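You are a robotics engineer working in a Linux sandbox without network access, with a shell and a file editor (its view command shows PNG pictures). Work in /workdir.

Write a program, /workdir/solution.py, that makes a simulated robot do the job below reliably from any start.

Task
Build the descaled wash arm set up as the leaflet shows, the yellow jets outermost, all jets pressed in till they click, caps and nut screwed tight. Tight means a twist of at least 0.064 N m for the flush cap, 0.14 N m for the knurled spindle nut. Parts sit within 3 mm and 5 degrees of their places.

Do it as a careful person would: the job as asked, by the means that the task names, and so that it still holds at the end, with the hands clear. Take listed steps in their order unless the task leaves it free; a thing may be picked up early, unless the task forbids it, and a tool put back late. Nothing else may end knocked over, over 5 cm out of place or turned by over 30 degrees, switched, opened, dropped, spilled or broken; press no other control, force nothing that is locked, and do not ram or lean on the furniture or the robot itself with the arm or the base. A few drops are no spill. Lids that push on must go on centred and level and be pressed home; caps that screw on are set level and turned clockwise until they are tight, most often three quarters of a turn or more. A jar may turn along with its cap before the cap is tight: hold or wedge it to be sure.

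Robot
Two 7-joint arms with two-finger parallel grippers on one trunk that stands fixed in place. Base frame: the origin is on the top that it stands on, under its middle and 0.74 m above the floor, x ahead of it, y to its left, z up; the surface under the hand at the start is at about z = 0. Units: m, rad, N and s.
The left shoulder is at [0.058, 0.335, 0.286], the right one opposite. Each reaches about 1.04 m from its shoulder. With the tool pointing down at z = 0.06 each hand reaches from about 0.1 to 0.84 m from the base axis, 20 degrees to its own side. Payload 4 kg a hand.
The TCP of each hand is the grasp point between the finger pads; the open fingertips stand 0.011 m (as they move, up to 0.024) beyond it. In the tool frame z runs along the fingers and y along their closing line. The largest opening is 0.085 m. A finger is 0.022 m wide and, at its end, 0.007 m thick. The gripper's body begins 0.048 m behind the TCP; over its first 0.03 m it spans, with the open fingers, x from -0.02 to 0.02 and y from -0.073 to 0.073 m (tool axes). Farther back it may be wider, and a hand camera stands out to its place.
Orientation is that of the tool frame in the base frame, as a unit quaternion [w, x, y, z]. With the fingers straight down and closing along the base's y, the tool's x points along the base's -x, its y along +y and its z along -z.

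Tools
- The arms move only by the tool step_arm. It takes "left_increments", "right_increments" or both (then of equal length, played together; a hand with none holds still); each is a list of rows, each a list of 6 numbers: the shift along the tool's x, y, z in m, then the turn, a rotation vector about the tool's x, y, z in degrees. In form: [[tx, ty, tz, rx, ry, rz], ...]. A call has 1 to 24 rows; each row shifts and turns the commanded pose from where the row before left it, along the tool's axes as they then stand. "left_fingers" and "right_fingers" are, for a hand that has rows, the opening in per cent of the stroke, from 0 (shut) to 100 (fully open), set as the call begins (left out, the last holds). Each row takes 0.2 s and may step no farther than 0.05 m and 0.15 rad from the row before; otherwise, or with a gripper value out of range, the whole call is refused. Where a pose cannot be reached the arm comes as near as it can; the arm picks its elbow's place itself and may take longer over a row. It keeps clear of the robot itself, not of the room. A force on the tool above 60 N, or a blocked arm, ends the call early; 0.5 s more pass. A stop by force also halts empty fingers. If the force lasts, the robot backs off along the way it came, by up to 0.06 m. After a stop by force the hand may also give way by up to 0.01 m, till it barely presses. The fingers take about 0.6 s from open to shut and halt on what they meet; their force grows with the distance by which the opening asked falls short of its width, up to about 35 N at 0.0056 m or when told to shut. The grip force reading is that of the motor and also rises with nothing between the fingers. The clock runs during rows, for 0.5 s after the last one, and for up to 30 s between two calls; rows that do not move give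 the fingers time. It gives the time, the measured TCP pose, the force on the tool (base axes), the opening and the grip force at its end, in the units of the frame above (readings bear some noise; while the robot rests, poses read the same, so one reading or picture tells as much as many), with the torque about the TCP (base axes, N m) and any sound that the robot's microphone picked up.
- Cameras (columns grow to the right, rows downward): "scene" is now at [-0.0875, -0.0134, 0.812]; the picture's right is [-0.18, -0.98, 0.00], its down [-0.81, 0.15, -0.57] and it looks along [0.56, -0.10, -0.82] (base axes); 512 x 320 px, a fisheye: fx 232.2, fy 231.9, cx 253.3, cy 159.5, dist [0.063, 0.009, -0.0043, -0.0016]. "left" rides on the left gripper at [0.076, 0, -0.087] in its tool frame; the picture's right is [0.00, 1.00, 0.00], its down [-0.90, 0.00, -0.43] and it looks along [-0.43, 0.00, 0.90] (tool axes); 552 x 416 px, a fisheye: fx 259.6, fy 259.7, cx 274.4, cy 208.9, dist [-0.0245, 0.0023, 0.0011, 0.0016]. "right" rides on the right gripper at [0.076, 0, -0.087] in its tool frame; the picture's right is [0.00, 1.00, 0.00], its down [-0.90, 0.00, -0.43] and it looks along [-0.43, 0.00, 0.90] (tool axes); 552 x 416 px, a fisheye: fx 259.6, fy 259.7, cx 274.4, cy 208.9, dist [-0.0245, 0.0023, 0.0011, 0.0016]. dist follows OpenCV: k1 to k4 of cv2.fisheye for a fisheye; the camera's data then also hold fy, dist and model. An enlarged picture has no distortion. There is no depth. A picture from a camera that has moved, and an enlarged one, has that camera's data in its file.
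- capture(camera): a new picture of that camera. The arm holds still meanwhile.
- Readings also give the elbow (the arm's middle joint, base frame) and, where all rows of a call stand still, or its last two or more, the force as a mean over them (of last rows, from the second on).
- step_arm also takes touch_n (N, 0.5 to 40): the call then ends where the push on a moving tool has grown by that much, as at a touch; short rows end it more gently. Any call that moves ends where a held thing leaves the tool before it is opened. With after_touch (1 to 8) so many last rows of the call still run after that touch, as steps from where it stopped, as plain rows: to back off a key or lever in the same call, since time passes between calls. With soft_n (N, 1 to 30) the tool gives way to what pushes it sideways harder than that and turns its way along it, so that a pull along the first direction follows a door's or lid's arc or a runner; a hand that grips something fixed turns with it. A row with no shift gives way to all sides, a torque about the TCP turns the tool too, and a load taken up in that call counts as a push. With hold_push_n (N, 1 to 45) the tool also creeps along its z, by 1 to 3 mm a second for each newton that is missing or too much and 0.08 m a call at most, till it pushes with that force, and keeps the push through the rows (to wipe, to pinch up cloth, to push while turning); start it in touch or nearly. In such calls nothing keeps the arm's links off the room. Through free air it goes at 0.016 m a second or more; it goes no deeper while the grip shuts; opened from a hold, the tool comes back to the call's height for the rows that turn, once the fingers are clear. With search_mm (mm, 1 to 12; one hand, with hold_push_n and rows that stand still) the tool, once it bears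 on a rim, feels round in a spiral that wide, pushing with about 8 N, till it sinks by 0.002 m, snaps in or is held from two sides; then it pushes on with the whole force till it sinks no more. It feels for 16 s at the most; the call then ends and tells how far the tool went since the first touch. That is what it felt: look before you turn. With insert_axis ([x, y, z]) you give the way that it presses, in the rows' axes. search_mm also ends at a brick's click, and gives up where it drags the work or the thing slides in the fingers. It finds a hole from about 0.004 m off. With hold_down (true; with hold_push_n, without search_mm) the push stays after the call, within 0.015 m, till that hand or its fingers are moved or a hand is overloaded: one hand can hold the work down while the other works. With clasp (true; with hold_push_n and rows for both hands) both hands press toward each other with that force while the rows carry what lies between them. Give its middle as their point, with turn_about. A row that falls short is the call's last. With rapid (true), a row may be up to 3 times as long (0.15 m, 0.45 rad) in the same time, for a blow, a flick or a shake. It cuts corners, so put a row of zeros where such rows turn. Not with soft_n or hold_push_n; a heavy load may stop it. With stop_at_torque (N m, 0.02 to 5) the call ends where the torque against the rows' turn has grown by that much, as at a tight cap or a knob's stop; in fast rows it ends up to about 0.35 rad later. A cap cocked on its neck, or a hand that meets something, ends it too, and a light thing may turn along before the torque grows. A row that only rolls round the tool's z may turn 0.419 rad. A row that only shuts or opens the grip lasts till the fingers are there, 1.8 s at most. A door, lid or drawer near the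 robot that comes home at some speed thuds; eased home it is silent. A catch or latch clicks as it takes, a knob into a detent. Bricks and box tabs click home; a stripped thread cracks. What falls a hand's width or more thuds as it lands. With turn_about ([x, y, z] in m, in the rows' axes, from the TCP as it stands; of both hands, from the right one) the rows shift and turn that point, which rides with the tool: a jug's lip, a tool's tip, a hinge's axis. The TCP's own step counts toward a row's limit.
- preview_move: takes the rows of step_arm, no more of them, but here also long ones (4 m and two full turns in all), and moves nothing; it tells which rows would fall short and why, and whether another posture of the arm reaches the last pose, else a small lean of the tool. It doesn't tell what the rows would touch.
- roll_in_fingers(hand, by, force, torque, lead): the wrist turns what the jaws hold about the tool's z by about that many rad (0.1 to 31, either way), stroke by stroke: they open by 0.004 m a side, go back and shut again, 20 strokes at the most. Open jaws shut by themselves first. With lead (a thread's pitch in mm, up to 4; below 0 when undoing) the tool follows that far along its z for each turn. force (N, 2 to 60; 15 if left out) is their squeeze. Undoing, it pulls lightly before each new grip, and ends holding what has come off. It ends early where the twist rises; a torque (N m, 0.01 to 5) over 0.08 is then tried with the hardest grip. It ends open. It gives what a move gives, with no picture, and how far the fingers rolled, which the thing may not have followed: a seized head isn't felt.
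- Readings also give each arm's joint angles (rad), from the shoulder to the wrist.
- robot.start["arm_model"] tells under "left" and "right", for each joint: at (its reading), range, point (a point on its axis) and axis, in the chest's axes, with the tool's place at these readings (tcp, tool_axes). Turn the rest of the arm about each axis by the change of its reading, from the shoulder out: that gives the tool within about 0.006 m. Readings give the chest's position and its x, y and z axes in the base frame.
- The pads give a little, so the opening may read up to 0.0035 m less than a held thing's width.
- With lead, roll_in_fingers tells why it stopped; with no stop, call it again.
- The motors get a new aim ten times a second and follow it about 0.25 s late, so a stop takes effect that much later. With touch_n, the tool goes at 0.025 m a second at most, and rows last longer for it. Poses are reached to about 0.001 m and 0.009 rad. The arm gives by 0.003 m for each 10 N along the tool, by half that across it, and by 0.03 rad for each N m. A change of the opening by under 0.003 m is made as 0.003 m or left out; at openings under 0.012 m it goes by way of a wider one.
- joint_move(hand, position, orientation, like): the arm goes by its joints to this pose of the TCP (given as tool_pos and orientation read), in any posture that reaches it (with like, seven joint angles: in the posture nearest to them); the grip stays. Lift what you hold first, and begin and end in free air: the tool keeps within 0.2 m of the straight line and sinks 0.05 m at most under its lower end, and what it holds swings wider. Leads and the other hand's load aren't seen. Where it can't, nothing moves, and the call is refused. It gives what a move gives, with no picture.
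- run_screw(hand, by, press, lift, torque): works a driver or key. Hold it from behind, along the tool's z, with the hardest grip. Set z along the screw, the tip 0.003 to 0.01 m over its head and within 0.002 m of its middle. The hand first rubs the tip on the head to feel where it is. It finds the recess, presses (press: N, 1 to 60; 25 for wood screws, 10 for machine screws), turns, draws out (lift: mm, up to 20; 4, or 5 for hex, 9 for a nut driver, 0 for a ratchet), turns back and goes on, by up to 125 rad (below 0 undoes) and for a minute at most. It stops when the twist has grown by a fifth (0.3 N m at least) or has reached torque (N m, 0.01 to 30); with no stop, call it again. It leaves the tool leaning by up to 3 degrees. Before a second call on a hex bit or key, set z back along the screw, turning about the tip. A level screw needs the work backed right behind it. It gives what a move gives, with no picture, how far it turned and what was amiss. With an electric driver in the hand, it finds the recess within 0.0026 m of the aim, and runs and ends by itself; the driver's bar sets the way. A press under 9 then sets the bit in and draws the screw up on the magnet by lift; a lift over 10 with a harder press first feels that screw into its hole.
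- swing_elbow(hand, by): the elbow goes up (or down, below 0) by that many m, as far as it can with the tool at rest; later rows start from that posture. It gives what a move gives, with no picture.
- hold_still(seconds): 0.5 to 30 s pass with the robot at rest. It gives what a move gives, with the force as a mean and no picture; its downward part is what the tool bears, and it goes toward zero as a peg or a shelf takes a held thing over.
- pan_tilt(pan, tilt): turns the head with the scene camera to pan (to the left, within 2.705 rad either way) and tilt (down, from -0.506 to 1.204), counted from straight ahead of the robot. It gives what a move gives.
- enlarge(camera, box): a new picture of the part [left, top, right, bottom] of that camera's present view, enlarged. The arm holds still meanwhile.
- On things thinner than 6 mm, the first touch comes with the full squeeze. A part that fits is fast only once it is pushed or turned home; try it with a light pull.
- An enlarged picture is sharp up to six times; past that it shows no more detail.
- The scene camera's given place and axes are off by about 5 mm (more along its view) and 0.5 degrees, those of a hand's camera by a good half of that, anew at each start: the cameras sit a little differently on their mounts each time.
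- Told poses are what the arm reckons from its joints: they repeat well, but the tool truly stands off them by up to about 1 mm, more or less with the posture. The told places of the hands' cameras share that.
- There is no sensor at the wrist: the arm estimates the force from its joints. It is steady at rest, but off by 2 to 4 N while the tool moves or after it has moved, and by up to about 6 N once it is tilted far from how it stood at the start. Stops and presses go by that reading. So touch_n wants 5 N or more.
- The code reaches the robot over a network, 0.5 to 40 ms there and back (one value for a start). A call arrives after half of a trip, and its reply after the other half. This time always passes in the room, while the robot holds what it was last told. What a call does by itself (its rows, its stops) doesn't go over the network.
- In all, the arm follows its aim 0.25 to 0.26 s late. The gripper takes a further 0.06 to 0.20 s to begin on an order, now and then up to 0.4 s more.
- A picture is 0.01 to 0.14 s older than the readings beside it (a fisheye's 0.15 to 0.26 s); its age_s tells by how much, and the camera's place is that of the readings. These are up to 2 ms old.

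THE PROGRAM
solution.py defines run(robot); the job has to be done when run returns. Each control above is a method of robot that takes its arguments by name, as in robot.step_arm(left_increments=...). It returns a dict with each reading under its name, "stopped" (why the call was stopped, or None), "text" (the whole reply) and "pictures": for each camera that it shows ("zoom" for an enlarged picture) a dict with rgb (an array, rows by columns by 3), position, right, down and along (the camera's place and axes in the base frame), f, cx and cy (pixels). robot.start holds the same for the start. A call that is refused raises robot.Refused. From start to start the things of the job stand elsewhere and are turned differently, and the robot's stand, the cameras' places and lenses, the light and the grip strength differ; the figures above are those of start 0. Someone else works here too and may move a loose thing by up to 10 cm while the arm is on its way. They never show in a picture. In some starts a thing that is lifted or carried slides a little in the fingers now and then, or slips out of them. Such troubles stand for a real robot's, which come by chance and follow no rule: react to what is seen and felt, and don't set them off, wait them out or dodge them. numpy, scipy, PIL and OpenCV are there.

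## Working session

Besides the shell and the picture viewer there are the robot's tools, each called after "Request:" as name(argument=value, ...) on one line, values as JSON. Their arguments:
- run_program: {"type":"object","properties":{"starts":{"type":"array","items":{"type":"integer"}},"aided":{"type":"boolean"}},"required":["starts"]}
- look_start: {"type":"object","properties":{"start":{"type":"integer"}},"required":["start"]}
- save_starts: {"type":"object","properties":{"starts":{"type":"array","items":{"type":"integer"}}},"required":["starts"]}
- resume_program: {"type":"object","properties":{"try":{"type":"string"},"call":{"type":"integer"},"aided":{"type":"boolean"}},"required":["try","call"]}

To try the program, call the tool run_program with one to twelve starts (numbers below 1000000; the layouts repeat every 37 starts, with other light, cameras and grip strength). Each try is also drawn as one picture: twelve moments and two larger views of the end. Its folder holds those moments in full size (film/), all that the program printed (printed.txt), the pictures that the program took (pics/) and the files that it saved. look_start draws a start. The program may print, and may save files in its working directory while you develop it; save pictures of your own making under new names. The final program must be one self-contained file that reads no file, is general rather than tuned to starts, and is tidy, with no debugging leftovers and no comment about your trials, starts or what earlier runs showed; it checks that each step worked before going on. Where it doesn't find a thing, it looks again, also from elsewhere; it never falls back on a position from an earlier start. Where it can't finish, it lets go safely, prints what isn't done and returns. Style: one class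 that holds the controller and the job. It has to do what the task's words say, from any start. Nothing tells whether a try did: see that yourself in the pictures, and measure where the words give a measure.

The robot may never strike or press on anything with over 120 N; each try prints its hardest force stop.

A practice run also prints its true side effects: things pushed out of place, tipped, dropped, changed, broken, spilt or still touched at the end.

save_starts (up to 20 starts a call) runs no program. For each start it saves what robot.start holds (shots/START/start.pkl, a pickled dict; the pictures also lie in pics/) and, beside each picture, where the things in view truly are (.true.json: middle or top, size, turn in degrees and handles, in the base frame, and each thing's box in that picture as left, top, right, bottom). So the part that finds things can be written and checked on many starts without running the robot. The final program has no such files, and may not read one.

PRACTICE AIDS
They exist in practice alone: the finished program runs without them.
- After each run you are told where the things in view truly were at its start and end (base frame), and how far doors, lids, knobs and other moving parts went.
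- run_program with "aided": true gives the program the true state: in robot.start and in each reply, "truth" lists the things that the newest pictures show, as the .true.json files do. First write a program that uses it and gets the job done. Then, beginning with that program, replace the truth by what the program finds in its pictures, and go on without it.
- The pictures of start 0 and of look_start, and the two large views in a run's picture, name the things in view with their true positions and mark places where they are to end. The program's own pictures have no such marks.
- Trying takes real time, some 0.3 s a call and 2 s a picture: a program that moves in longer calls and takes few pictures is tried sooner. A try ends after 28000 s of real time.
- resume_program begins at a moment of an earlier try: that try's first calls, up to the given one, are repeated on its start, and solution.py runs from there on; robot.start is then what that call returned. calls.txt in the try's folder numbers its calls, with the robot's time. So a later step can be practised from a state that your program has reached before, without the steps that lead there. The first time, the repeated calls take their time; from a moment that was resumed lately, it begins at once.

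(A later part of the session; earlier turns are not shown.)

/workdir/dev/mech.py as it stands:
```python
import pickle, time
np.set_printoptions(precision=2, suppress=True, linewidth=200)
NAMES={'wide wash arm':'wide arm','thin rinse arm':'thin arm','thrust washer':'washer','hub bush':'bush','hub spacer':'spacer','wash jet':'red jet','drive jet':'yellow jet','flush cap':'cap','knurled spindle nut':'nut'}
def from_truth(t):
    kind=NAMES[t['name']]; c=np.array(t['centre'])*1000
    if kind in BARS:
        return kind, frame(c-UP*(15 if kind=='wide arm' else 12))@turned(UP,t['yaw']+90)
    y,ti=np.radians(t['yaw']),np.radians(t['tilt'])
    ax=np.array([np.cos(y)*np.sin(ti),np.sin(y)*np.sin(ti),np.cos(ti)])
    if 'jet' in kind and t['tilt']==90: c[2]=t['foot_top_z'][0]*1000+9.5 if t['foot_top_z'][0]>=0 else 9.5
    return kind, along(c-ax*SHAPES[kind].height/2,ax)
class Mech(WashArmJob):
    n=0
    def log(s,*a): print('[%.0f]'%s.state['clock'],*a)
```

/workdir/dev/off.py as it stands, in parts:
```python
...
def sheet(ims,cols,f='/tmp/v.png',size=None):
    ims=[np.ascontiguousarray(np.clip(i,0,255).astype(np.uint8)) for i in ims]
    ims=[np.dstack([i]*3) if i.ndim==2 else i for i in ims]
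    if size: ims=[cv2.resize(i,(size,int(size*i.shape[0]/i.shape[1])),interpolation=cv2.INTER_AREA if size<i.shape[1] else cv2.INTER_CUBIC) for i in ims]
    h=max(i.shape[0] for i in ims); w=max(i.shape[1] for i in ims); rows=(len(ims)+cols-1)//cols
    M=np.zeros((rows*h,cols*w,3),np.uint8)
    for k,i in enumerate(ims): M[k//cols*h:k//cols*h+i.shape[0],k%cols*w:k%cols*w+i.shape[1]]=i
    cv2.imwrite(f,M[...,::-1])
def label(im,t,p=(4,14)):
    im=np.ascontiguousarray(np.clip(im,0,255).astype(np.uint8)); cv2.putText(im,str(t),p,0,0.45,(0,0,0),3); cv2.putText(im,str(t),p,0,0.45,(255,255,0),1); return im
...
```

View /workdir/runs/040_start28/film.png

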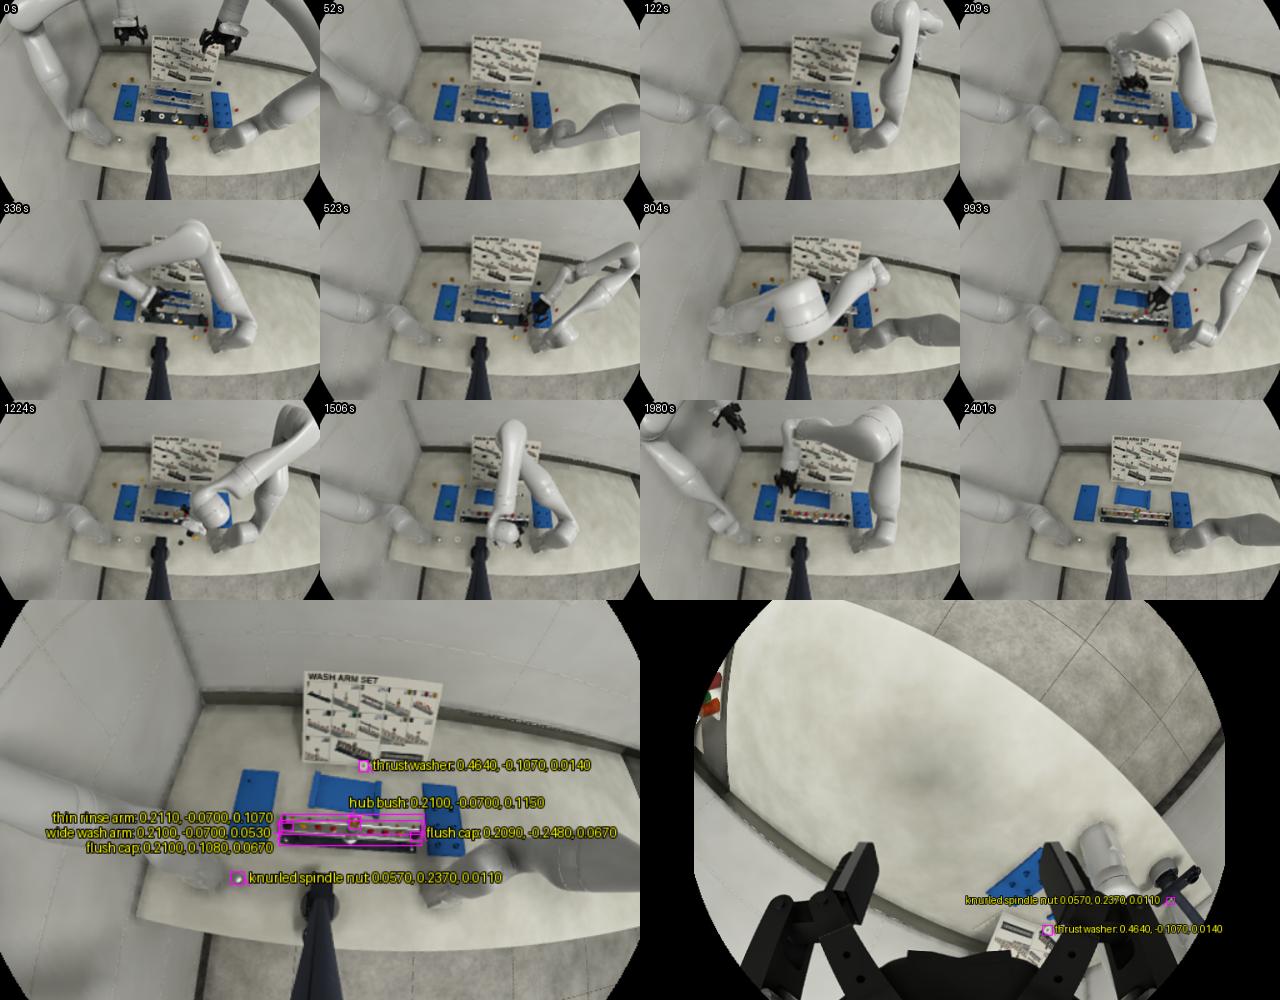

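View /workdir/runs/040_start35/film.png

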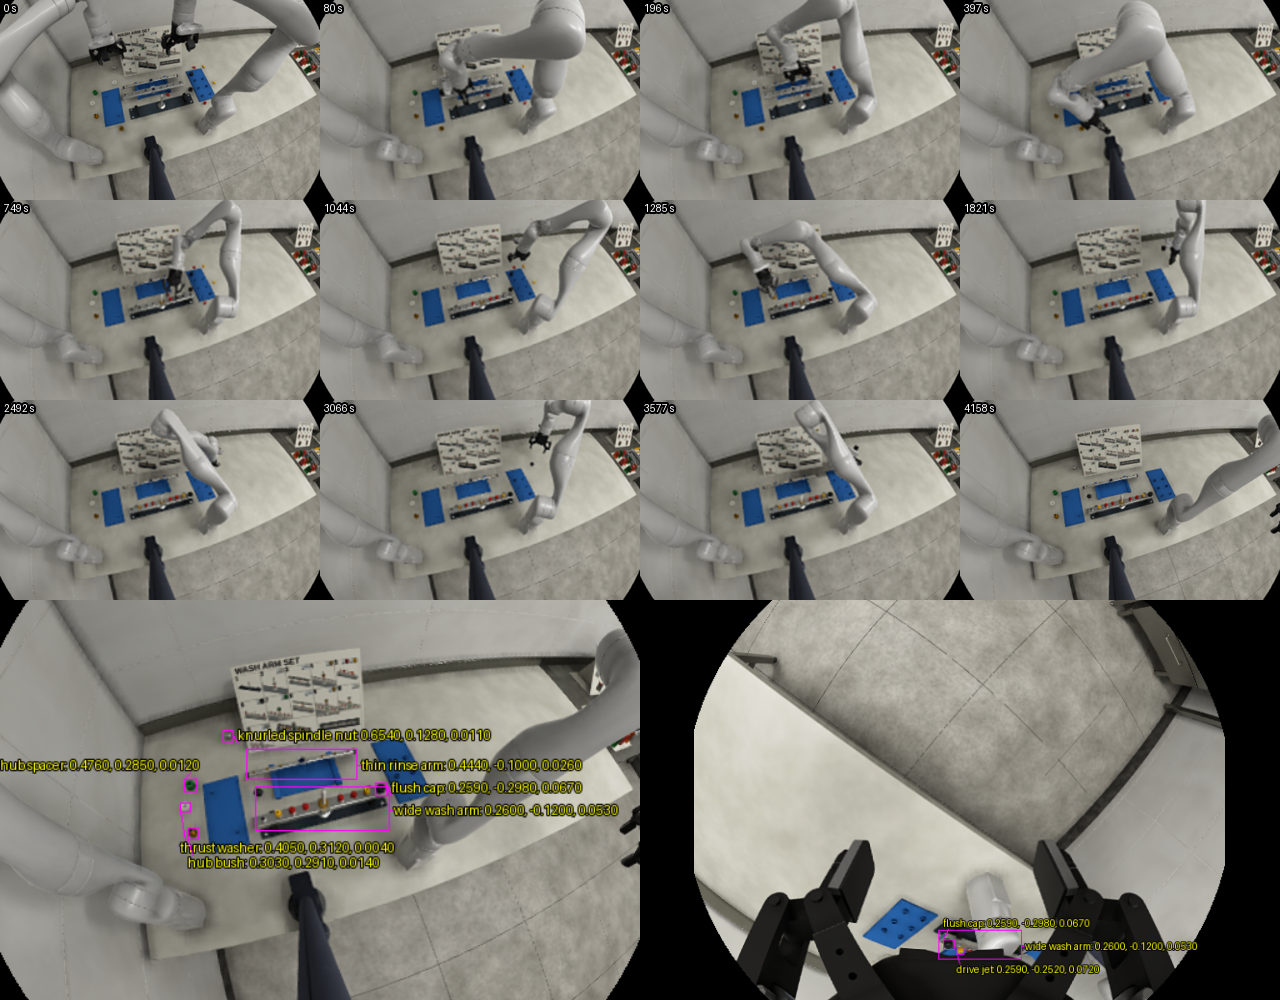

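```bash
cd /workdir; ls runs/040_start28 runs/040_start28/film; ls runs/040_start28/pics | wc -l; ls runs/040_start28/pics | tail -8; cat dev/run.py; cat dev/off.py
```

```text
runs/040_start28:
calls.txt
film
film.png
pics
printed.txt
solution.py

runs/040_start28/film:
00_0s.png
01_52s.png
02_122s.png
03_209s.png
04_336s.png
05_523s.png
06_804s.png
07_993s.png
08_1224s.png
09_1506s.png
10_1980s.png
11_2401s.png
326
967_zoom.json
967_zoom.png
970_zoom.json
970_zoom.png
974_zoom.json
974_zoom.png
990_zoom.json
990_zoom.png
import traceback, functools
def loc(s,pose):
    q=np.linalg.inv(s.plate)@pose
    return '(%.1f %.1f %.1f|%.2f %.2f %.2f%s)'%(*q[:3,3],*q[:3,2],' y%.2f'%((np.degrees(np.arctan2(q[1,0],q[0,0]))+90)%180-90))
class Dev(Mech):
    calls=0; last={}; tag=''; depth=0; t0=time.process_time(); best=None
    def log(s,*a): print('[%d %.0f]'%(s.calls,s.state['clock']),*a,flush=True,file=LOG)
    begun=0
    def joint_leg(s,hand,posture,*a):
        q=s.joints(hand); r=Mech.joint_leg(s,hand,posture,*a); print(s.calls,hand,bool(s.held),r,q.tolist(),np.round(posture,3).tolist(),s.joints(hand).tolist(),file=LEGS)
        if not r: s.log('LEG',hand,q.tolist(),np.round(posture,3).tolist(),'now',s.joints(hand).tolist(),'other',s.joints(HANDS[hand=='left']).tolist())
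        return r
    def sink(s,hand,*a):
        r=Mech.sink(s,hand,*a)
        if len(a)==3 and r>2.5: s.log('SINK short %.1f'%r,s.state['stopped'],s.force(hand),s.joints(hand),s.state['text'][:200].replace('\n',' | '))
        return r
    def persevere(s,task,*a):
        s.begun=s.calls
        if s.skip>0: s.skip-=1; return
        Mech.persevere(s,task,*a)
    skip=0
    def let_go(s):
        s.begun=s.calls; Mech.let_go(s)
    def check_thin_arm(s):
        s.log('=== FINAL'); pickle.dump({k:v for k,v in s.__dict__.items() if k in('mounts','offsets','plate','fixtures','parts','parked','n','calls','done')},open(f'state_{s.calls:04d}.pkl','wb'))
        Mech.check_thin_arm(s)
    def call(s,name,**a):
        if s.calls-s.begun>LIMIT: raise RuntimeError('too long')
        try: r=Mech.call(s,name,**a)
        except s.robot.Refused as e:
            s.calls+=1; s.log('REFUSED',name,str(e)[:100]); raise
        s.calls+=1
        if r.get('pictures'): s.last=r
        if name=='joint_move' and r['stopped']: s.log('JOINT STOP',r['stopped'])
        elif r.get('stopped') and not any(w in r['stopped'] for w in ('as was asked','left the tool','twist','torque')): s.log('STEP STOP',name,r['stopped'][:160])
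        for l in r['text'].split('\n'):
            if l.startswith('heard') or 'slid' in l or 'left the' in l or 'search' in l or 'felt' in l: s.log('TEXT',l[:200])
        if name=='roll_in_fingers' or 'search_mm' in a or 'stop_at_torque' in a:
            h=a.get('hand') or ('left' if 'left_increments' in a else 'right'); s.log('  ',name,r.get('fingers rolled'),(r['stopped'] or '')[:70],loc(s,s.tool(h)),'F',s.force(h),'M',r[h+'_moment'],'q',s.joints(h))
        return r
    def true_of(s,kind,pose):
        c=[from_truth(t) for t in s.last.get('truth',[]) if NAMES.get(t['name'])==kind]
        if not c: return ''
        k=min(range(len(c)),key=lambda k:np.linalg.norm(c[k][1][:3,3]-pose[:3,3]))
        return 'TRUE '+loc(s,c[k][1])+str([t for t in s.last['truth'] if NAMES.get(t['name'])==kind][k]['foot_top_z'])
    def zoom(s,*a):
        v=Mech.zoom(s,*a); s.n+=1; v.n=s.n
        if SAVE:
            d=dict(v.__dict__); d.update(mounts=dict(s.mounts),offsets=dict(s.offsets),plate=s.plate,tool=s.tool(v.camera),parts=[Record(**p.__dict__) for p in s.parts],fixtures=s.fixtures,held=s.held,truth=s.last.get('truth'),tag=s.tag)
            pickle.dump(d,open(f'v{s.n:03d}_{s.tag}.pkl','wb'))
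        return v
    def fit(s,kind,pose,views,*a,**k):
        f=Mech.fit(s,kind,pose,views,*a,**k); f.n=[getattr(v,'n',0) for v in views]; s.fits.append(f); return f
    def bestfit(s): 
        f=max(s.fits,key=lambda f:f.support); return f'sup {f.support:.2f} v{f.n}'
    def calibrate(s):
        s.tag='calib'; s.fits=[]; Mech.calibrate(s); s.log('plate',s.plate[:3,3],s.offsets,[round(float(f.support),2) for f in s.fits],[s.mounts[h][:3,3] for h in HANDS])
    def sweep(s,*a):
        s.tag='sweep'; v=Mech.sweep(s,*a); s.log('sweep',len(v)); s.tag='close'; return v
    def recognise(s,kinds,views,place,*a):
        f=Mech.recognise(s,kinds,views,place,*a)
        if len(a)==1: s.log('spot',f.kind,'%.2f'%f.support,f.n,loc(s,f.pose),s.true_of(f.kind,f.pose))
        return f
    def measure(s,part,*a,**k):
        s.tag='measure'; s.fits=[]; ok=Mech.measure(s,part,*a,**k); s.log('measure',part.kind,ok,s.bestfit(),loc(s,part.pose),s.true_of(part.kind,part.pose)); s.tag='close'; return ok
    def take(s,part,way):
        s.tag='take'; s.fits=[]; s.log('take',part.kind,way.hand,way.grip.style,'open',way.opening,'cost %.1f'%way.cost,loc(s,part.pose)); p0=part.pose
        try: Mech.take(s,part,way)
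        finally: s.fits and s.log('   hover fit %.2f'%s.fits[0].support,s.fits[0].n,(s.fits[0].pose-p0)[:3,3],'gap %.1f'%s.opening(way.hand))
    def gauge_grip(s,view):
        s.fits=[]; g=s.held.grip; Mech.gauge_grip(s,view); d=g.copy(); d=np.linalg.inv(s.held.grip)@g
        k=s.held.part.kind; m=FIGURES[k].height/2*UP
        s.log('   grip',s.bestfit(),len(s.fits),'moved',carry(np.linalg.inv(s.held.grip),m)-carry(np.linalg.inv(g),m),Rotation.from_matrix(d[:3,:3]).as_rotvec(degrees=True),loc(s,s.held_pose()),s.true_of(k,s.held_pose()))
    def aim(s,way,rim,base=None):
        s.tag='aim'; Mech.aim(s,way,rim,base)
        if base: s.log('   base %.2f'%s.fits[-1].support,loc(s,s.fits[-1].pose),'spin',loc(s,way.spin))
    def lower(s,way,height,stride):
        left=Mech.lower(s,way,height,stride); s.log('   lower to %.1f left %.1f'%(height,left),loc(s,s.held_pose()),'F',s.force(way.hand),'stop' if s.state['stopped'] else ''); return left
    def press(s,part,goal):
        s.pressing=[]; r=Mech.press(s,part,goal); s.log('pressed',r,' '.join(s.pressing)); s.pressing=None; return r
    pressing=None
    def tighten(s,part,goal):
        r=Mech.tighten(s,part,goal); s.log('tightened',r); return r
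    def step(s,hand,rows,*a,**k):
        r=Mech.step(s,hand,rows,*a,**k)
        if s.pressing is not None and len(rows)==1: s.pressing.append('%.1f:%.0f'%(s.tool(hand)[2,3]-fingertip(s.opening(hand)),s.force(hand)[2]))
        return r
    def move_aside(s,part,*a):
        s.log('ASIDE',part.kind,loc(s,part.pose)); r=Mech.move_aside(s,part,*a); s.log('aside done',r); return r
    def install(s,kind,goal):
        s.log('=== STEP',kind,loc(s,goal),'cpu %.0f'%(time.process_time()-s.t0))
        pickle.dump({k:v for k,v in s.__dict__.items() if k in('mounts','offsets','plate','fixtures','parts','parked','n','calls','done')},open(f'state_{s.calls:04d}.pkl','wb'))
        return Mech.install(s,kind,goal)
SAVE=True; LIMIT=450
def run(robot):
    if RESUME:
        st=pickle.load(open(f'/workdir/shots/{RESUME[0].split("start")[-1]}/start.pkl','rb'))
        s=Dev(Record(start=st)); s.robot=robot; s.state=robot.start
        s.__dict__.update(pickle.load(open(f'/workdir/runs/{RESUME[0]}/state_{RESUME[1]:04d}.pkl','rb'))); s.set_plate(s.plate)
        s.skip=2+sum(p.placed for p in s.parts); s.done=0; s.begun=s.calls
    else: s=Dev(robot)
    s.fits=[]
    global LOG,print,LEGS
    LEGS=open('legs.txt','w')
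    LOG=open('log.txt','w'); out=sys.stdout; import builtins
    def print(*a,file=None,**k): builtins.print(*a,file=file,**k) if file else (builtins.print('[%d] TROUBLE'%s.calls,*a,file=LOG,flush=True))
    try:
        if 'HOOK' in globals(): HOOK(s)
        s.run(); w='DONE' if s.done==16 else 'FAILED %d'%s.done; s.log(w,'cpu %.0f'%(time.process_time()-s.t0)); builtins.print(w)
    except Exception as e: traceback.print_exc(file=LOG); s.log('FAILED'); builtins.print('FAILED',sum(p.placed for p in s.parts),repr(e))
    LOG.close(); LEGS.close()
import sys
RESUME=None
import sys,pickle,time,glob,json; sys.path.insert(0,'/workdir/dev')
import numpy as np, build, cv2
np.set_printoptions(precision=2,suppress=True,linewidth=200)
S=build.load(['mech.py']); globals().update({k:v for k,v in S.__dict__.items() if not k.startswith('__')})
def job(s):
    return Mech(Record(start=pickle.load(open(f'/workdir/shots/{s}/start.pkl','rb'))))
def sheet(ims,cols,f='/tmp/v.png',size=None):
    ims=[np.ascontiguousarray(np.clip(i,0,255).astype(np.uint8)) for i in ims]
    ims=[np.dstack([i]*3) if i.ndim==2 else i for i in ims]
    if size: ims=[cv2.resize(i,(size,int(size*i.shape[0]/i.shape[1])),interpolation=cv2.INTER_AREA if size<i.shape[1] else cv2.INTER_CUBIC) for i in ims]
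    h=max(i.shape[0] for i in ims); w=max(i.shape[1] for i in ims); rows=(len(ims)+cols-1)//cols
    M=np.zeros((rows*h,cols*w,3),np.uint8)
    for k,i in enumerate(ims): M[k//cols*h:k//cols*h+i.shape[0],k%cols*w:k%cols*w+i.shape[1]]=i
    cv2.imwrite(f,M[...,::-1])
def label(im,t,p=(4,14)):
    im=np.ascontiguousarray(np.clip(im,0,255).astype(np.uint8)); cv2.putText(im,str(t),p,0,0.45,(0,0,0),3); cv2.putText(im,str(t),p,0,0.45,(255,255,0),1); return im
def yaw_of(T): return np.degrees(np.arctan2(T[1,0],T[0,0]))
def views(run,tag='*'):
    return [Record(**{**pickle.load(open(f,'rb')),'slopes':{}}) for f in sorted(glob.glob(f'/workdir/runs/{run}/v*_{tag}.pkl'))]
def overlay(s,v,kind,pose,z=1,crop=None,col=(255,0,255),im=None):
    if im is None: im=cv2.resize(v.rgb,None,fx=z,fy=z,interpolation=cv2.INTER_CUBIC)
    p,_=visible_edges(FIGURES[kind],carry(np.linalg.inv(pose),s.eye(v)[:3,3]))
    px=(s.project(v,carry(pose,p))+.5)*z-.5
    for x,y in px.round().astype(int):
        if 0<=x<im.shape[1] and 0<=y<im.shape[0]: im[max(y-1,0):y+1,max(x-1,0):x+1]=col
    return im
RUNS={int(r.split('start')[-1]):r.split('/')[-1] for r in sorted(glob.glob('/workdir/runs/02[12]_*'))}

def circle_regress(s,items,circles):
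    """items: (view,pose); circles: (x,y,r,z) -> fitted dr,dz,dx,dy and found share"""
    for name,group in circles.items():
        A,b,w=[],[],[];tot=0;fd=0
        for x,y,r,z in group:
            out=turned(UP,np.linspace(0,360,40,endpoint=False))[:,:3,0]; pts=np.array([x,y,z])+r*out
            for v,pose,kind in items:
                eye=s.eye(v) if not hasattr(v,'eye') else v.eye
                ok=visible(FIGURES[kind],pts+0.05*(out+UP*(1 if z>0 else -1)),carry(np.linalg.inv(pose),eye[:3,3]))
                if not ok.any(): continue
                P=carry(pose,pts[ok]); n,o,d,sc=s.seek_edges(v,eye,P,np.cross(UP,out[ok])@pose[:3,:3].T,1.5)
                loc=carry(np.linalg.inv(eye),P); push=np.column_stack([n,-np.sum(n*loc[:,:2],1)/loc[:,2]])@eye[:3,:3].T@pose[:3,:3]
                A.append(np.column_stack([(push*out[ok]).sum(1),push[:,2],push[:,0]*np.sign(x),push[:,1]*np.sign(y)])); b.append(o); w.append(np.maximum(d,0)); tot+=(d>=0).sum()
        if not A: continue
        A,b,w=map(np.concatenate,(A,b,w)); x=np.zeros(4)
        for sg in (1,.7,.5,.35,.3,.3,.3,.3):
            ww=w/(1+((b-A@x)/sg)**2)**2; x=np.linalg.solve(A.T@(A*ww[:,None])+0.1*np.eye(4),A.T@(ww*b))
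        print('  ',name,'r %.2f z %.2f dx %.2f dy %.2f'%(group[0][2]+x[0],group[0][3]+x[1],x[2],x[3]),'found %.2f'%((w*(np.abs(b-A@x)<0.4)).sum()/max(tot,1)),tot)
def cjob(st):
    s=job(st); cal=pickle.load(open('/workdir/dev/cal.pkl','rb'))
    for h in HANDS: s.mounts[h]=cal[st,h][1]
    P=cal[st,'right'][0].copy(); P[2,3]=0; s.set_plate(P)
    return s
def centre_of(kind,pose): return carry(pose,(0,0,SHAPES[kind].height/2))
def loadv(run,n):
    f=glob.glob(f'/workdir/runs/{run}/v{n:03d}_*.pkl')[0]; d=pickle.load(open(f,'rb')); v=Record(**{**d,'slopes':{}})
    st=int(f.split('start')[1].split('/')[0]); s=job(st); s.mounts=v.mounts; s.offsets=v.offsets; s.set_plate(v.plate); s.parts=v.parts; s.fixtures=v.fixtures; s.held=v.held
    if v.held: 
        k=v.held.part.kind; m=min((p for p in s.parts if p.kind==k),key=lambda p:np.linalg.norm(p.pose-v.held.part.pose)); s.held.part=m
    return s,v
def loc(s,pose):
    q=np.linalg.inv(s.plate)@pose
    return '(%.1f %.1f %.1f|%.2f %.2f %.2f%s)'%(*q[:3,3],*q[:3,2],' y%.2f'%((np.degrees(np.arctan2(q[1,0],q[0,0]))+90)%180-90))
def loads(run,call):
    f=glob.glob(f'/workdir/runs/{run}/state_{call:04d}.pkl')[0]; st=int(f.split('start')[1].split('/')[0]); s=job(st)
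    s.__dict__.update(pickle.load(open(f,'rb'))); s.set_plate(s.plate); s.done=sum(p.placed for p in s.parts); return s
```

```bash
cd /workdir; ls runs/040_start28/pics | grep png | sort -n | tail -40 | tr '\n' ' '; echo; sed -n '1150,1335p' runs/040_start28/calls.txt | awk '{printf "%s:%s:%s ", $1,$2,$4}'; ls shots | tr '\n' ' '
```

```text
1108_zoom.png 1138_zoom.png 1141_zoom.png 1145_zoom.png 1160_zoom.png 1180_zoom.png 1183_zoom.png 1189_zoom.png 1203_zoom.png 1222_zoom.png 1226_zoom.png 1229_zoom.png 1232_zoom.png 1247_zoom.png 1291_zoom.png 1294_zoom.png 1307_zoom.png 1323_zoom.png 1326_zoom.png 1329_zoom.png 1332_zoom.png 1335_zoom.png 1338_zoom.png 1341_zoom.png 1345_zoom.png 1348_zoom.png 1353_zoom.png 1356_zoom.png 1360_zoom.png 1363_zoom.png 1367_zoom.png 1370_zoom.png 1374_zoom.png 1377_zoom.png 1381_zoom.png 1384_zoom.png 1388_zoom.png 1391_zoom.png 1395_zoom.png 1398_zoom.png 
1150:2108.3:step_arm 1151:2110.2:step_arm 1152:2114.4:joint_move 1153:2116.1:step_arm 1154:2116.2:enlarge 1155:2120.2:joint_move 1156:2124.2:joint_move 1157:2125.3:step_arm 1158:2125.3:enlarge 1159:2128.8:joint_move 1160:2129.9:step_arm 1161:2129.9:enlarge 1162:2135.0:joint_move 1163:2136.2:step_arm 1164:2136.2:enlarge 1165:2137.8:step_arm 1166:2140.4:step_arm 1167:2141.2:step_arm 1168:2141.9:step_arm 1169:2142.7:step_arm 1170:2145.0:step_arm 1171:2146.6:step_arm 1172:2147.9:step_arm 1173:2149.6:step_arm 1174:2151.5:joint_move 1175:2154.1:joint_move 1176:2154.9:step_arm 1177:2155.6:step_arm 1178:2156.4:step_arm 1179:2156.4:enlarge 1180:2157.3:step_arm 1181:2158.0:step_arm 1182:2158.8:step_arm 1183:2160.3:step_arm 1184:2161.0:step_arm 1185:2161.8:step_arm 1186:2162.5:step_arm 1187:2165.1:step_arm 1188:2165.8:step_arm 1189:2168.1:step_arm 1190:2168.9:step_arm 1191:2170.6:step_arm 1192:2175.2:step_arm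 1193:2176.5:step_arm 1194:2177.8:step_arm 1195:2179.6:step_arm 1196:2181.2:joint_move 1197:2182.7:step_arm 1198:2183.9:step_arm 1199:2184.6:step_arm 1200:2185.4:step_arm 1201:2186.1:step_arm 1202:2186.8:step_arm 1203:2187.6:step_arm 1204:2188.3:step_arm 1205:2189.1:step_arm 1206:2189.8:step_arm 1207:2190.6:step_arm 1208:2191.3:step_arm 1209:2192.0:step_arm 1210:2192.8:step_arm 1211:2193.5:step_arm 1212:2194.2:step_arm 1213:2195.5:step_arm 1214:2196.2:step_arm 1215:2197.0:step_arm 1216:2197.7:step_arm 1217:2199.8:step_arm 1218:2201.3:step_arm 1219:2202.5:step_arm 1220:2204.4:joint_move 1221:2206.3:step_arm 1222:2206.4:enlarge 1223:2211.6:joint_move 1224:2212.8:step_arm 1225:2212.8:enlarge 1226:2216.8:joint_move 1227:2219.1:joint_move 1228:2221.4:joint_move 1229:2225.3:joint_move 1230:2228.0:joint_move 1231:2230.7:joint_move 1232:2233.0:joint_move 1233:2235.4:joint_move 1234:2237.5:joint_move 1235:2239.6:joint_move 1236:2240.7:joint_move 1237:2241.8:step_arm 1238:2241.9:enlarge 1239:2243.5:step_arm 1240:2246.0:step_arm 1241:2246.9:step_arm 1242:2247.6:step_arm 1243:2248.3:step_arm 1244:2250.7:step_arm 1245:2252.2:step_arm 1246:2253.6:step_arm 1247:2255.5:step_arm 1248:2256.6:joint_move 1249:2259.6:joint_move 1250:2260.4:step_arm 1251:2260.7:step_arm 1252:2263.7:joint_move 1253:2265.5:step_arm 1254:2265.5:enlarge 1255:2268.9:joint_move 1256:2270.0:step_arm 1257:2270.1:enlarge 1258:2274.4:joint_move 1259:2275.6:step_arm 1260:2275.6:enlarge 1261:2279.3:joint_move 1262:2280.4:step_arm 1263:2280.4:enlarge 1264:2282.3:joint_move 1265:2283.4:step_arm 1266:2283.5:enlarge 1267:2286.8:joint_move 1268:2287.9:step_arm 1269:2287.9:enlarge 1270:2293.5:joint_move 1271:2294.7:step_arm 1272:2294.7:enlarge 1273:2300.6:step_arm 1274:2302.2:joint_move 1275:2303.3:step_arm 1276:2303.4:enlarge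 1277:2309.0:joint_move 1278:2310.1:step_arm 1279:2310.1:enlarge 1280:2312.3:step_arm 1281:2313.8:joint_move 1282:2315.0:step_arm 1283:2315.0:enlarge 1284:2321.3:joint_move 1285:2322.4:step_arm 1286:2322.5:enlarge 1287:2324.8:step_arm 1288:2327.0:joint_move 1289:2328.2:step_arm 1290:2328.2:enlarge 1291:2332.7:joint_move 1292:2333.8:step_arm 1293:2333.8:enlarge 1294:2336.1:step_arm 1295:2338.6:joint_move 1296:2339.7:step_arm 1297:2339.8:enlarge 1298:2344.8:joint_move 1299:2345.9:step_arm 1300:2345.9:enlarge 1301:2348.3:step_arm 1302:2350.4:joint_move 1303:2351.6:step_arm 1304:2351.6:enlarge 1305:2357.2:joint_move 1306:2358.4:step_arm 1307:2358.4:enlarge 1308:2360.5:step_arm 1309:2362.1:joint_move 1310:2363.2:step_arm 1311:2363.2:enlarge 1312:2368.8:joint_move 1313:2369.9:step_arm 1314:2370.0:enlarge 1315:2372.4:step_arm 1316:2374.8:joint_move 1317:2375.9:step_arm 1318:2375.9:enlarge 1319:2379.1:joint_move 1320:2380.2:step_arm 1321:2380.2:enlarge 1322:2382.4:step_arm 1323:2384.8:joint_move 1324:2385.9:step_arm 1325:2385.9:enlarge 1326:2390.1:joint_move 1327:2391.2:step_arm 1328:2391.2:enlarge 1329:2393.4:joint_move 1330:2394.9:step_arm 1331:2398.2:joint_move 1332:2401.3:joint_move 0 1 10 11 12 13 14 15 16 17 18 19 2 20 21 22 23 24 3 39 4 40 42 43 48 5 50 51 56 59 6 60 7 8 9 
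```

```bash
cd /workdir; cat src/50_plan.py; cat src/44_track.py
```

```text
    # ---- Choosing grips. A hold is the tool's pose in the part's frame.

    @staticmethod
    def side_hold(shape, slant, spin, floor, seated):
        """Hold across a round part from its +x side, the tool slanted from the part's axis by that many degrees, as
        deep as the floor allows. spin: the part's pose; seated: the pads must stay clear of the part's seat."""
        tip = fingertip(2 * shape.radius)
        axes = (turned(EY, slant) @ turned(EY, 180))[:3, :3]
        offsets = np.array([(x, 0, tip - depth) for x in np.arange(-9, 9.1, 1.5) for depth in np.arange(-2, 14, 0.5)])
        holds = frame(np.mean(shape.band) * UP - offsets @ axes.T, axes)
        heights = np.linspace(*shape.band, 12)
        line = carry(np.linalg.inv(holds), np.outer(heights, UP))
        inside = np.minimum(11 - np.abs(line[..., 0]), tip - line[..., 2])
        scores = np.clip(inside / 3, 0, 1).mean(axis=1) + 0.01 * np.minimum(inside, 8).mean(axis=1)
        scores -= 0.001 * np.abs(offsets[:, 0])
        corners = carry(holds, [(x, y * (shape.radius + 7), tip) for x in (-11, 11) for y in (-1, 1)])
        scores[carry(spin, corners)[..., 2].min(axis=1) < floor] = -1
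        if slant > 90:
            scores[corners[..., 0].min(axis=1) < 1.3 - shape.radius] = -1  # the part can only be laid down
        if seated:
            scores[corners[..., 2].min(axis=1) < shape.lowest] = -1
            seat = carry(np.linalg.inv(holds), (0, 0, shape.band[0] - 1))[:, 0]
            if shape.radius < 10:
                scores[np.minimum(11 - np.abs(seat[:, 0]), tip - seat[:, 2]) > -1] = -1
        best = np.argmax(scores)
        return holds[best], scores[best]

    @staticmethod
    def foot_level(kind, pose):
        """Height of a round part's lowest point."""
        radii, heights = np.transpose(SHAPES[kind].profile)
        return pose[2, 3] + np.min(heights * pose[2, 2] - radii * math.sqrt(max(1 - pose[2, 2] ** 2, 0)))

    @staticmethod
    def spins(kind, pose):
        """The frames that stand for one and the same pose of a part."""
        if kind in BARS:
            return pose @ turned(UP, [0, 180])
        return along(pose[:3, 3], pose[:3, 2]) @ turned(UP, np.arange(0, 360, 15) if abs(pose[2, 2]) > 0.7 else [0])

    def grips(self, kind, pose, slants, seated):
        """Ways to take a part: records of the part's frame, the hold, the width held and a cost. Those with the same
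        style can be set down alike."""
        grips, flips = [], turned(UP, [0, 180])
        if kind in BARS:
            bar = BARS[kind]
            for spin, slant, flip in itertools.product(self.spins(kind, pose), slants, range(2)):
                axes = (turned(EX, -slant) @ turned(UP, 90) @ turned(EY, 180))[:3, :3]
                corner = (0, bar.radius + 9, 2.0)
                hold = frame(corner - axes @ (0, 0, fingertip(2 * bar.side)) + 11 * math.sin(math.radians(slant)) * UP,
                             axes)
                grips.append(Record(spin=spin, hold=hold @ flips[flip], width=2 * bar.side, cost=slant / 100,
                                    style=(slant, flip)))
            return grips
        shape, floor, upright = SHAPES[kind], self.foot_level(kind, pose), abs(pose[2, 2]) > 0.995
        for slant, shy in itertools.product(slants, (1.3, 4.5)):
            found = None
            for spin in self.spins(kind, pose):
                if found is None or not upright:
                    found = self.side_hold(shape, slant, spin, floor + shy, seated)
                hold, score = found
                lean = angle_between((spin @ hold)[:3, 2], -UP)
                if score > 0.3 and lean < 65:
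                    cost = 3 * (1.1 - score) + (lean / 60) ** 2 + 3 * abs(spin[2, 1]) + 0.1 * shy
                    grips += [Record(spin=spin, hold=hold @ flips[flip], width=2 * shape.radius, cost=cost,
                                     style=(slant, flip)) for flip in range(2)]
        return grips

    def pinches(self, kind, pose):
        """Ways to take a lying part across whichever sides come. It may turn in such a grip, so they serve just to
        shift it."""
        spin, floor, grips = along(pose[:3, 3], pose[:3, 2]), self.foot_level(kind, pose), []
        points = carry(spin, SHAPES[kind].rings.reshape(-1, 3))
        heading = math.degrees(math.atan2(spin[1, 2], spin[0, 2]))
        for yaw, lean in itertools.product(range(0, 360, 15), (0, -15, 15, -30, 30, -45, 45, -60, 60)):
            axes = (turned(UP, heading + yaw) @ turned(EY, 180 + lean))[:3, :3]
            across = points @ axes[:, 1]
            first, second = (points[np.abs(across - end) < 0.7].mean(axis=0) for end in (across.min(), across.max()))
            width, skew = math.ceil(np.ptp(across)), abs((first - second) @ axes[:, 0])
            for shift, shy in itertools.product((0, -3.5, 3.5, -7, 7), (1.5, 4.5)):
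                tip = (first + second) / 2 + shift * axes[:, 0]
                depth = min((floor + shy + 11 * abs(axes[2, 0]) - tip[2]) / axes[2, 2], 12)
                if depth > 2.5 and abs(shift) + skew / 2 < 10.5:
                    hold = np.linalg.inv(spin) @ frame(tip + (depth - fingertip(width)) * axes[:, 2], axes)
                    grips.append(Record(spin=spin, hold=hold, width=width, style=('pinch', yaw, lean, shift, shy),
                                        cost=skew / 8 + (lean / 60) ** 2 + abs(shift) / 10 + 0.1 * shy))
        return grips

    def has_failed(self, hand, poses):
        """Which tool poses are much like one that has not worked in this step."""
        failed = np.zeros(len(poses), bool)
        for way in self.setbacks:
            error = np.linalg.inv(way.pose) @ poses
            failed |= (way.hand == hand) & (np.linalg.norm(error[:, :3, 3], axis=1) < 25) & (
                np.trace(error, axis1=1, axis2=2) > 3.75)
        return failed

    def reaches(self, hands, poses, widths, costs, solids, top, plays=((16, 0), (10, 0.4), (5, 1.5))):
        """Ways to bring the open hand straight down on tool poses, as records. They begin at the height top, or
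        as much higher as the fingers need to open fully."""
        poses, widths, costs = np.array(poses), np.array(widths), np.array(costs, float)
        openings, extra = np.zeros(len(poses)), np.full(len(poses), np.inf)
        rises = np.maximum(top - poses[:, 2, 3], 30)
        for width in np.unique(widths):
            chosen = np.flatnonzero(widths == width)
            fingers, body = self.hand_gaps(poses[chosen], width, solids)
            chosen = left = chosen[(fingers > 0.3) & (body > 0)]
            for _ in range(4):
                gaps = [self.hand_gaps(raised(poses[left], rises[left]), each, solids) for each in (50, FULL_OPENING)]
                left = left[np.min(gaps, axis=(0, 1)) < 5]
                rises[left] += 25
            for play, penalty in plays:
                left, least = chosen[np.isinf(extra[chosen])], FAR
                for share in (0, 0.06, 0.15, 0.3, 0.5, 0.75, 1):
                    fingers, body = self.hand_gaps(raised(poses[left], share * rises[left]), width + play, solids)
                    clear = (fingers > 0.8) & (body > 0)
                    left, least = left[clear], np.minimum(least, body)[clear]
                openings[left], extra[left] = width + play, penalty + 1.5 * np.maximum(1 - least / 15, 0) ** 2
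        ways = []
        for hand in hands:
            usable = np.flatnonzero(np.isfinite(extra) & ~self.has_failed(hand, poses))
            found = self.postures_for(hand, poses[usable], (costs + extra)[usable], solids, rises[usable], most=400)
            ways += [Record(hand=hand, number=k, pose=poses[k], opening=openings[k], rise=rises[k], posture=posture,
                            cost=cost) for k, posture, cost in zip(usable[found[0]], *found[1:])]
        return sorted(ways, key=lambda way: way.cost)

    def pick_ways(self, grips, solids):
        """Ways to take a part with one of the grips, and to lift it clear, also of the spindle."""
        if not grips:
            return []
        poses, foot = [grip.spin @ grip.hold for grip in grips], grips[0].spin[:3, 3]
        threaded = np.linalg.norm((foot - self.plate[:3, 3])[:2]) < 12
        ways = self.reaches(HANDS, poses, [grip.width for grip in grips], [grip.cost for grip in grips], solids,
                            poses[0][2, 3] + max(70, threaded * (SPINDLE_TOP + 35 - foot[2])))
        for way in ways:
            way.grip = grips[way.number]
        return ways

    def put_ways(self, hands, kind, goals, grips, solids, top):
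        """Ways to set a part down at one of the goal poses, for each of the holds."""
        options = [(k, spin, grip) for k, goal in enumerate(goals) for spin in self.spins(kind, goal) for grip in grips
                   if spin[2, :3] @ grip.hold[:3, 2] < -0.4]
        if not options:
            return []
        poses = np.array([spin @ grip.hold for _, spin, grip in options])
        ways = self.reaches(hands, poses, [grip.width for _, _, grip in options],
                            (angle_between(poses[:, :3, 2], -UP) / 60) ** 2
                            + (angle_between(poses[:, :3, :3] @ CAMERA[:3, 3], UP) / 90) ** 2, solids,
                            top + poses[:, 2, 3] - goals[0][2, 3])
        for way in ways:
            way.goal, way.spin, way.grip = options[way.number]
            way.cost += 5 * (kind in TWISTS) * max(2.7 - self.wrist_room(way.hand, way.posture), 0)
        return ways

    @staticmethod
    def styles(grips):
        """The first grip of each of the first styles."""
        styles = {}
        for grip in grips:
            if len(styles) < 26:
                styles.setdefault(grip.style, grip)
        return styles

    def best_pair(self, kind, picks, goals, solids, top):
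        """The pick that goes best with a way to set the part down, with that way; or None."""
        best = (np.inf, None)
        for hand in HANDS:
            mine = [pick for pick in picks if pick.hand == hand]
            styles = self.styles(pick.grip for pick in mine)
            puts = self.put_ways([hand], kind, goals, list(styles.values()), solids, top)
            for style in styles:
                first, second = ([way for way in ways if way.grip.style == style] for ways in (mine, puts))
                if second:
                    starts, ends = (np.array([way.posture for way in ways]) for ways in (first, second))
                    costs = np.add.outer([way.cost for way in first], [way.cost for way in second])
                    costs += 0.1 * self.joint_distance(starts, self.joints(hand))[:, None]
                    costs += (1.0 if kind in BARS else 0.3) * self.joint_distance(starts[:, None], ends)
                    a, b = np.unravel_index(np.argmin(costs), costs.shape)
                    best = min(best, (costs[a, b], (first[a], second[b])), key=lambda pair: pair[0])
        return best[1]

    def press_ways(self, spot, opening, slants, solids, top, hands=HANDS):
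        """Ways to bring the fingertips down on a spot."""
        poses, costs = [], []
        for slant, yaw, flip in itertools.product(slants, range(0, 360, 15), (0, 180)):
            if slant or not flip:
                tips = frame(spot) @ turned(UP, yaw) @ turned(EY, slant + 180)
                poses.append(tips @ frame((11 if slant else 0, 0, -fingertip(opening))) @ turned(UP, flip))
                costs.append(slant / 20)
        return self.reaches(hands, poses, [opening] * len(poses), costs, solids, top, plays=[(0, 0)])

    # ---- Keeping track of things

    def calibrate(self):
        """Finds the plate, turning the head as far as need be, and calibrates the hands on it."""
        views = list(self.lenses.values())
        for pans in ((), (0, 0.6, -0.6), (0.3, -0.3, 1.1, -1.1)):
            for pan in pans:
                self.call('pan_tilt', pan=pan, tilt=1.0)
                views.append(self.picture('scene', self.call('capture', camera='scene')['pictures']['scene']))
            score, plate = self.find_plate(views)
            if score > (0.7 if pans else 1.0) and self.calibrate_hands(plate):
                return
        raise Trouble('the plate is not found')

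    def calibrate_hands(self, plate):
        """Measures the plate, how the hands' cameras sit on their mounts, and how far the two arms disagree; tells
        whether the plate is there."""
        self.set_plate(plate)
        leaflet = plate @ frame((250, -80, 0)) @ turned(EY, LEAFLET_LEAN)
        self.fixtures, fits = [block(leaflet, (0, 200), (-260, 260), (0, 330))], {}
        targets = [(carry(plate, (0, y, z)), distance, size) for y, z, distance, size in (
            (0, 40, 330, 450), (150, 20, 200, 200), (0, 40, 330, 450), (0, 70, 220, 230), (-150, 20, 200, 200))]
        for hand in HANDS:
            views, best = self.looks(targets, [hand]), Record(pose=plate, support=0)
            for yaw, span in ((0, 12), (-1, 8), (1, 8), (0, 4), (0.3, 3), (-0.3, 3)):
                found = self.fit('plate', best.pose @ turned(UP, yaw), views, (6, 6, 0.5, 0, 0, 2), span, mount=3)
                best = max(best, found, key=lambda fit: fit.support)
            if best.support < 0.45:
                return False
            fits[hand], self.mounts[hand] = best.pose, best.mount
        poses = np.array(list(fits.values()))
        axes = Rotation.from_matrix(poses[:, :3, :3]).mean().as_matrix()
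        plate = frame(poses[:, :3, 3].mean(axis=0) * (1, 1, 0), axes)
        self.offsets.update({hand: (pose - plate)[:3, 3] for hand, pose in fits.items()})
        self.set_plate(plate)
        return True

    def sweep(self, places, lean=8):
        views = [self.look(carry(self.plate, (x, y, 10)), 380, 480, lean=lean, off=10) for x, y in places]
        return [view for view in views if view]

    def survey(self):
        """Finds the leaflet, the boards and the parts."""
        views = self.sweep(SWEEP)
        self.fixtures = self.find_leaflet(views) + self.find_boards(views)
        self.gather(views)
        self.search(self.missing())

    def missing(self):
        """The kinds of the parts that are not accounted for."""
        kinds = [kind for kind, _, _ in STEPS]
        for part in self.parts:
            kinds.remove(part.kind)
        return kinds

    def gather(self, views):
        """Takes a close look wherever wide views suggest a part that is not accounted for."""
        for kind in BARS:
            bar = kind in self.missing() and self.find_bar(kind, views)
            if bar and self.measure(bar):
                self.parts.append(bar)
        for level in (ON_TABLE, ON_ARM) if self.done > 1 else (ON_TABLE,):
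            misses = 0
            for spot in sorted(self.find_spots(views, level), key=lambda spot: spot.kinds[0] not in HUES):
                column = spot.place + np.outer((-9 * (level == ON_TABLE), 0, 9), UP)
                if (set(spot.kinds) & set(self.missing()) and spot.score > 0.12 + 0.04 * misses
                        and sphere_gaps(column, 0, self.solids_of(self.parts)).min() > 3):
                    misses += not self.identify(spot)

    def identify(self, spot):
        """Takes note of the part at a spot; tells whether it is one that was not accounted for."""
        found = self.recognise(spot.kinds, self.looks([(spot.place, 240, 110)] * 2), spot.place, self.solids())
        wanted = found.support > 0.62 and found.kind in self.missing()
        if wanted:
            self.parts.append(Record(kind=found.kind, pose=found.pose, placed=False, doubted=False))
        return wanted

    def search(self, kinds, near=None):
        """Looks for the parts of these kinds that are not accounted for: near a place first, then ever farther."""
        rounds = [(np.add(SWEEP, (-70, 60)), 20), (SWEEP, 8), (np.add(SWEEP, (30, -60)), 35), (OUTSKIRTS, 15)]
        if near is not None:
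            rounds.insert(0, (carry(np.linalg.inv(self.plate), near)[:2] + [(-50, 0), (30, 50), (30, -50)], 12))
        for places, lean in rounds:
            if set(kinds) & set(self.missing()):
                self.gather(self.sweep(places, lean))

    def close_looks(self, part, lean):
        if part.kind in BARS:
            return self.looks([(carry(part.pose, (0, y, 15)), distance, size) for y, distance, size in (
                (0, 330, 450), (-100, 240, 260), (100, 240, 260))], lean=lean, but=[part])
        target = carry(part.pose, 0.7 * SHAPES[part.kind].height * UP)
        return self.looks([(target, 240, 110)] * 2, lean=lean, but=[part])

    def measure(self, part, lean=25, fitted=False):
        """Takes a part's pose anew from close by; tells whether the part is there. fitted: it was set on its place,
        where it can be off in little but its height."""
        views, solids, found = self.close_looks(part, lean), self.solids(part), Record(pose=part.pose, support=0)
        if part.kind in BARS:
            for height, span in ((0, 8), (-6, 6), (6, 6), (0, 2), (1, 1.5), (-1, 1.5)):
                fit = self.fit(part.kind, raised(found.pose, height), views, (5, 5, 6, 2, 4, 1.5), span,
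                               part.pose[:3, :3], solids=solids)
                found = max(found, fit, key=lambda fit: fit.support)
            found.pose = self.rested(part.kind, found.pose, solids)
        elif fitted:
            found = max((self.judge(part.kind, raised(part.pose, height), views, (1.5, 1.5, 1.5, 2, 2, 0), 2.0, solids)
                         for height in (0, -2, 2, 4, 7, 11, 15, 18)), key=lambda fit: fit.support)
        else:
            found = self.recognise([part.kind], views, self.middle(part), solids, part.pose)
        if found.support < (0.38 if part.kind in BARS else 0.5):
            return False
        part.pose = found.pose
        return True

    def locate(self, part, fitted=False):
        """Measures a part that may have moved; if it is gone, looks for it and gives up the step at hand."""
        if not any(self.measure(part, lean, fitted) for lean in ((40, 25, 50) if fitted else (25, 40))):
            self.lose(part, part.pose[:3, 3])
            raise Trouble(f'the {part.kind} is not where it was')

    def lose(self, part, near):
        """Looks for a part that was last near a place. It may have fallen onto its own place."""
        kind, y, z = STEPS[self.done]
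        part.pose, self.attempt = self.goal(y, z), None
        if part.kind != kind or np.linalg.norm((near - part.pose[:3, 3])[:2]) > 80 or not self.measure(part, 40, True):
            self.parts = [other for other in self.parts if other is not part]
            self.search([part.kind], near)
```

```bash
cd /workdir; cat > /tmp/a.py <<'E'
from off import *
import os
d='/workdir/runs/040_start28/pics/'
fs=sorted([f for f in os.listdir(d) if f.endswith('png')],key=lambda f:int(f.split('_')[0]))
fs=[f for f in fs if 1290<=int(f.split('_')[0])<=1356]
sheet([label(cv2.imread(d+f)[...,::-1],f) for f in fs],4,size=380)
E
./pp /tmp/a.py
```

```text
(no output)
```

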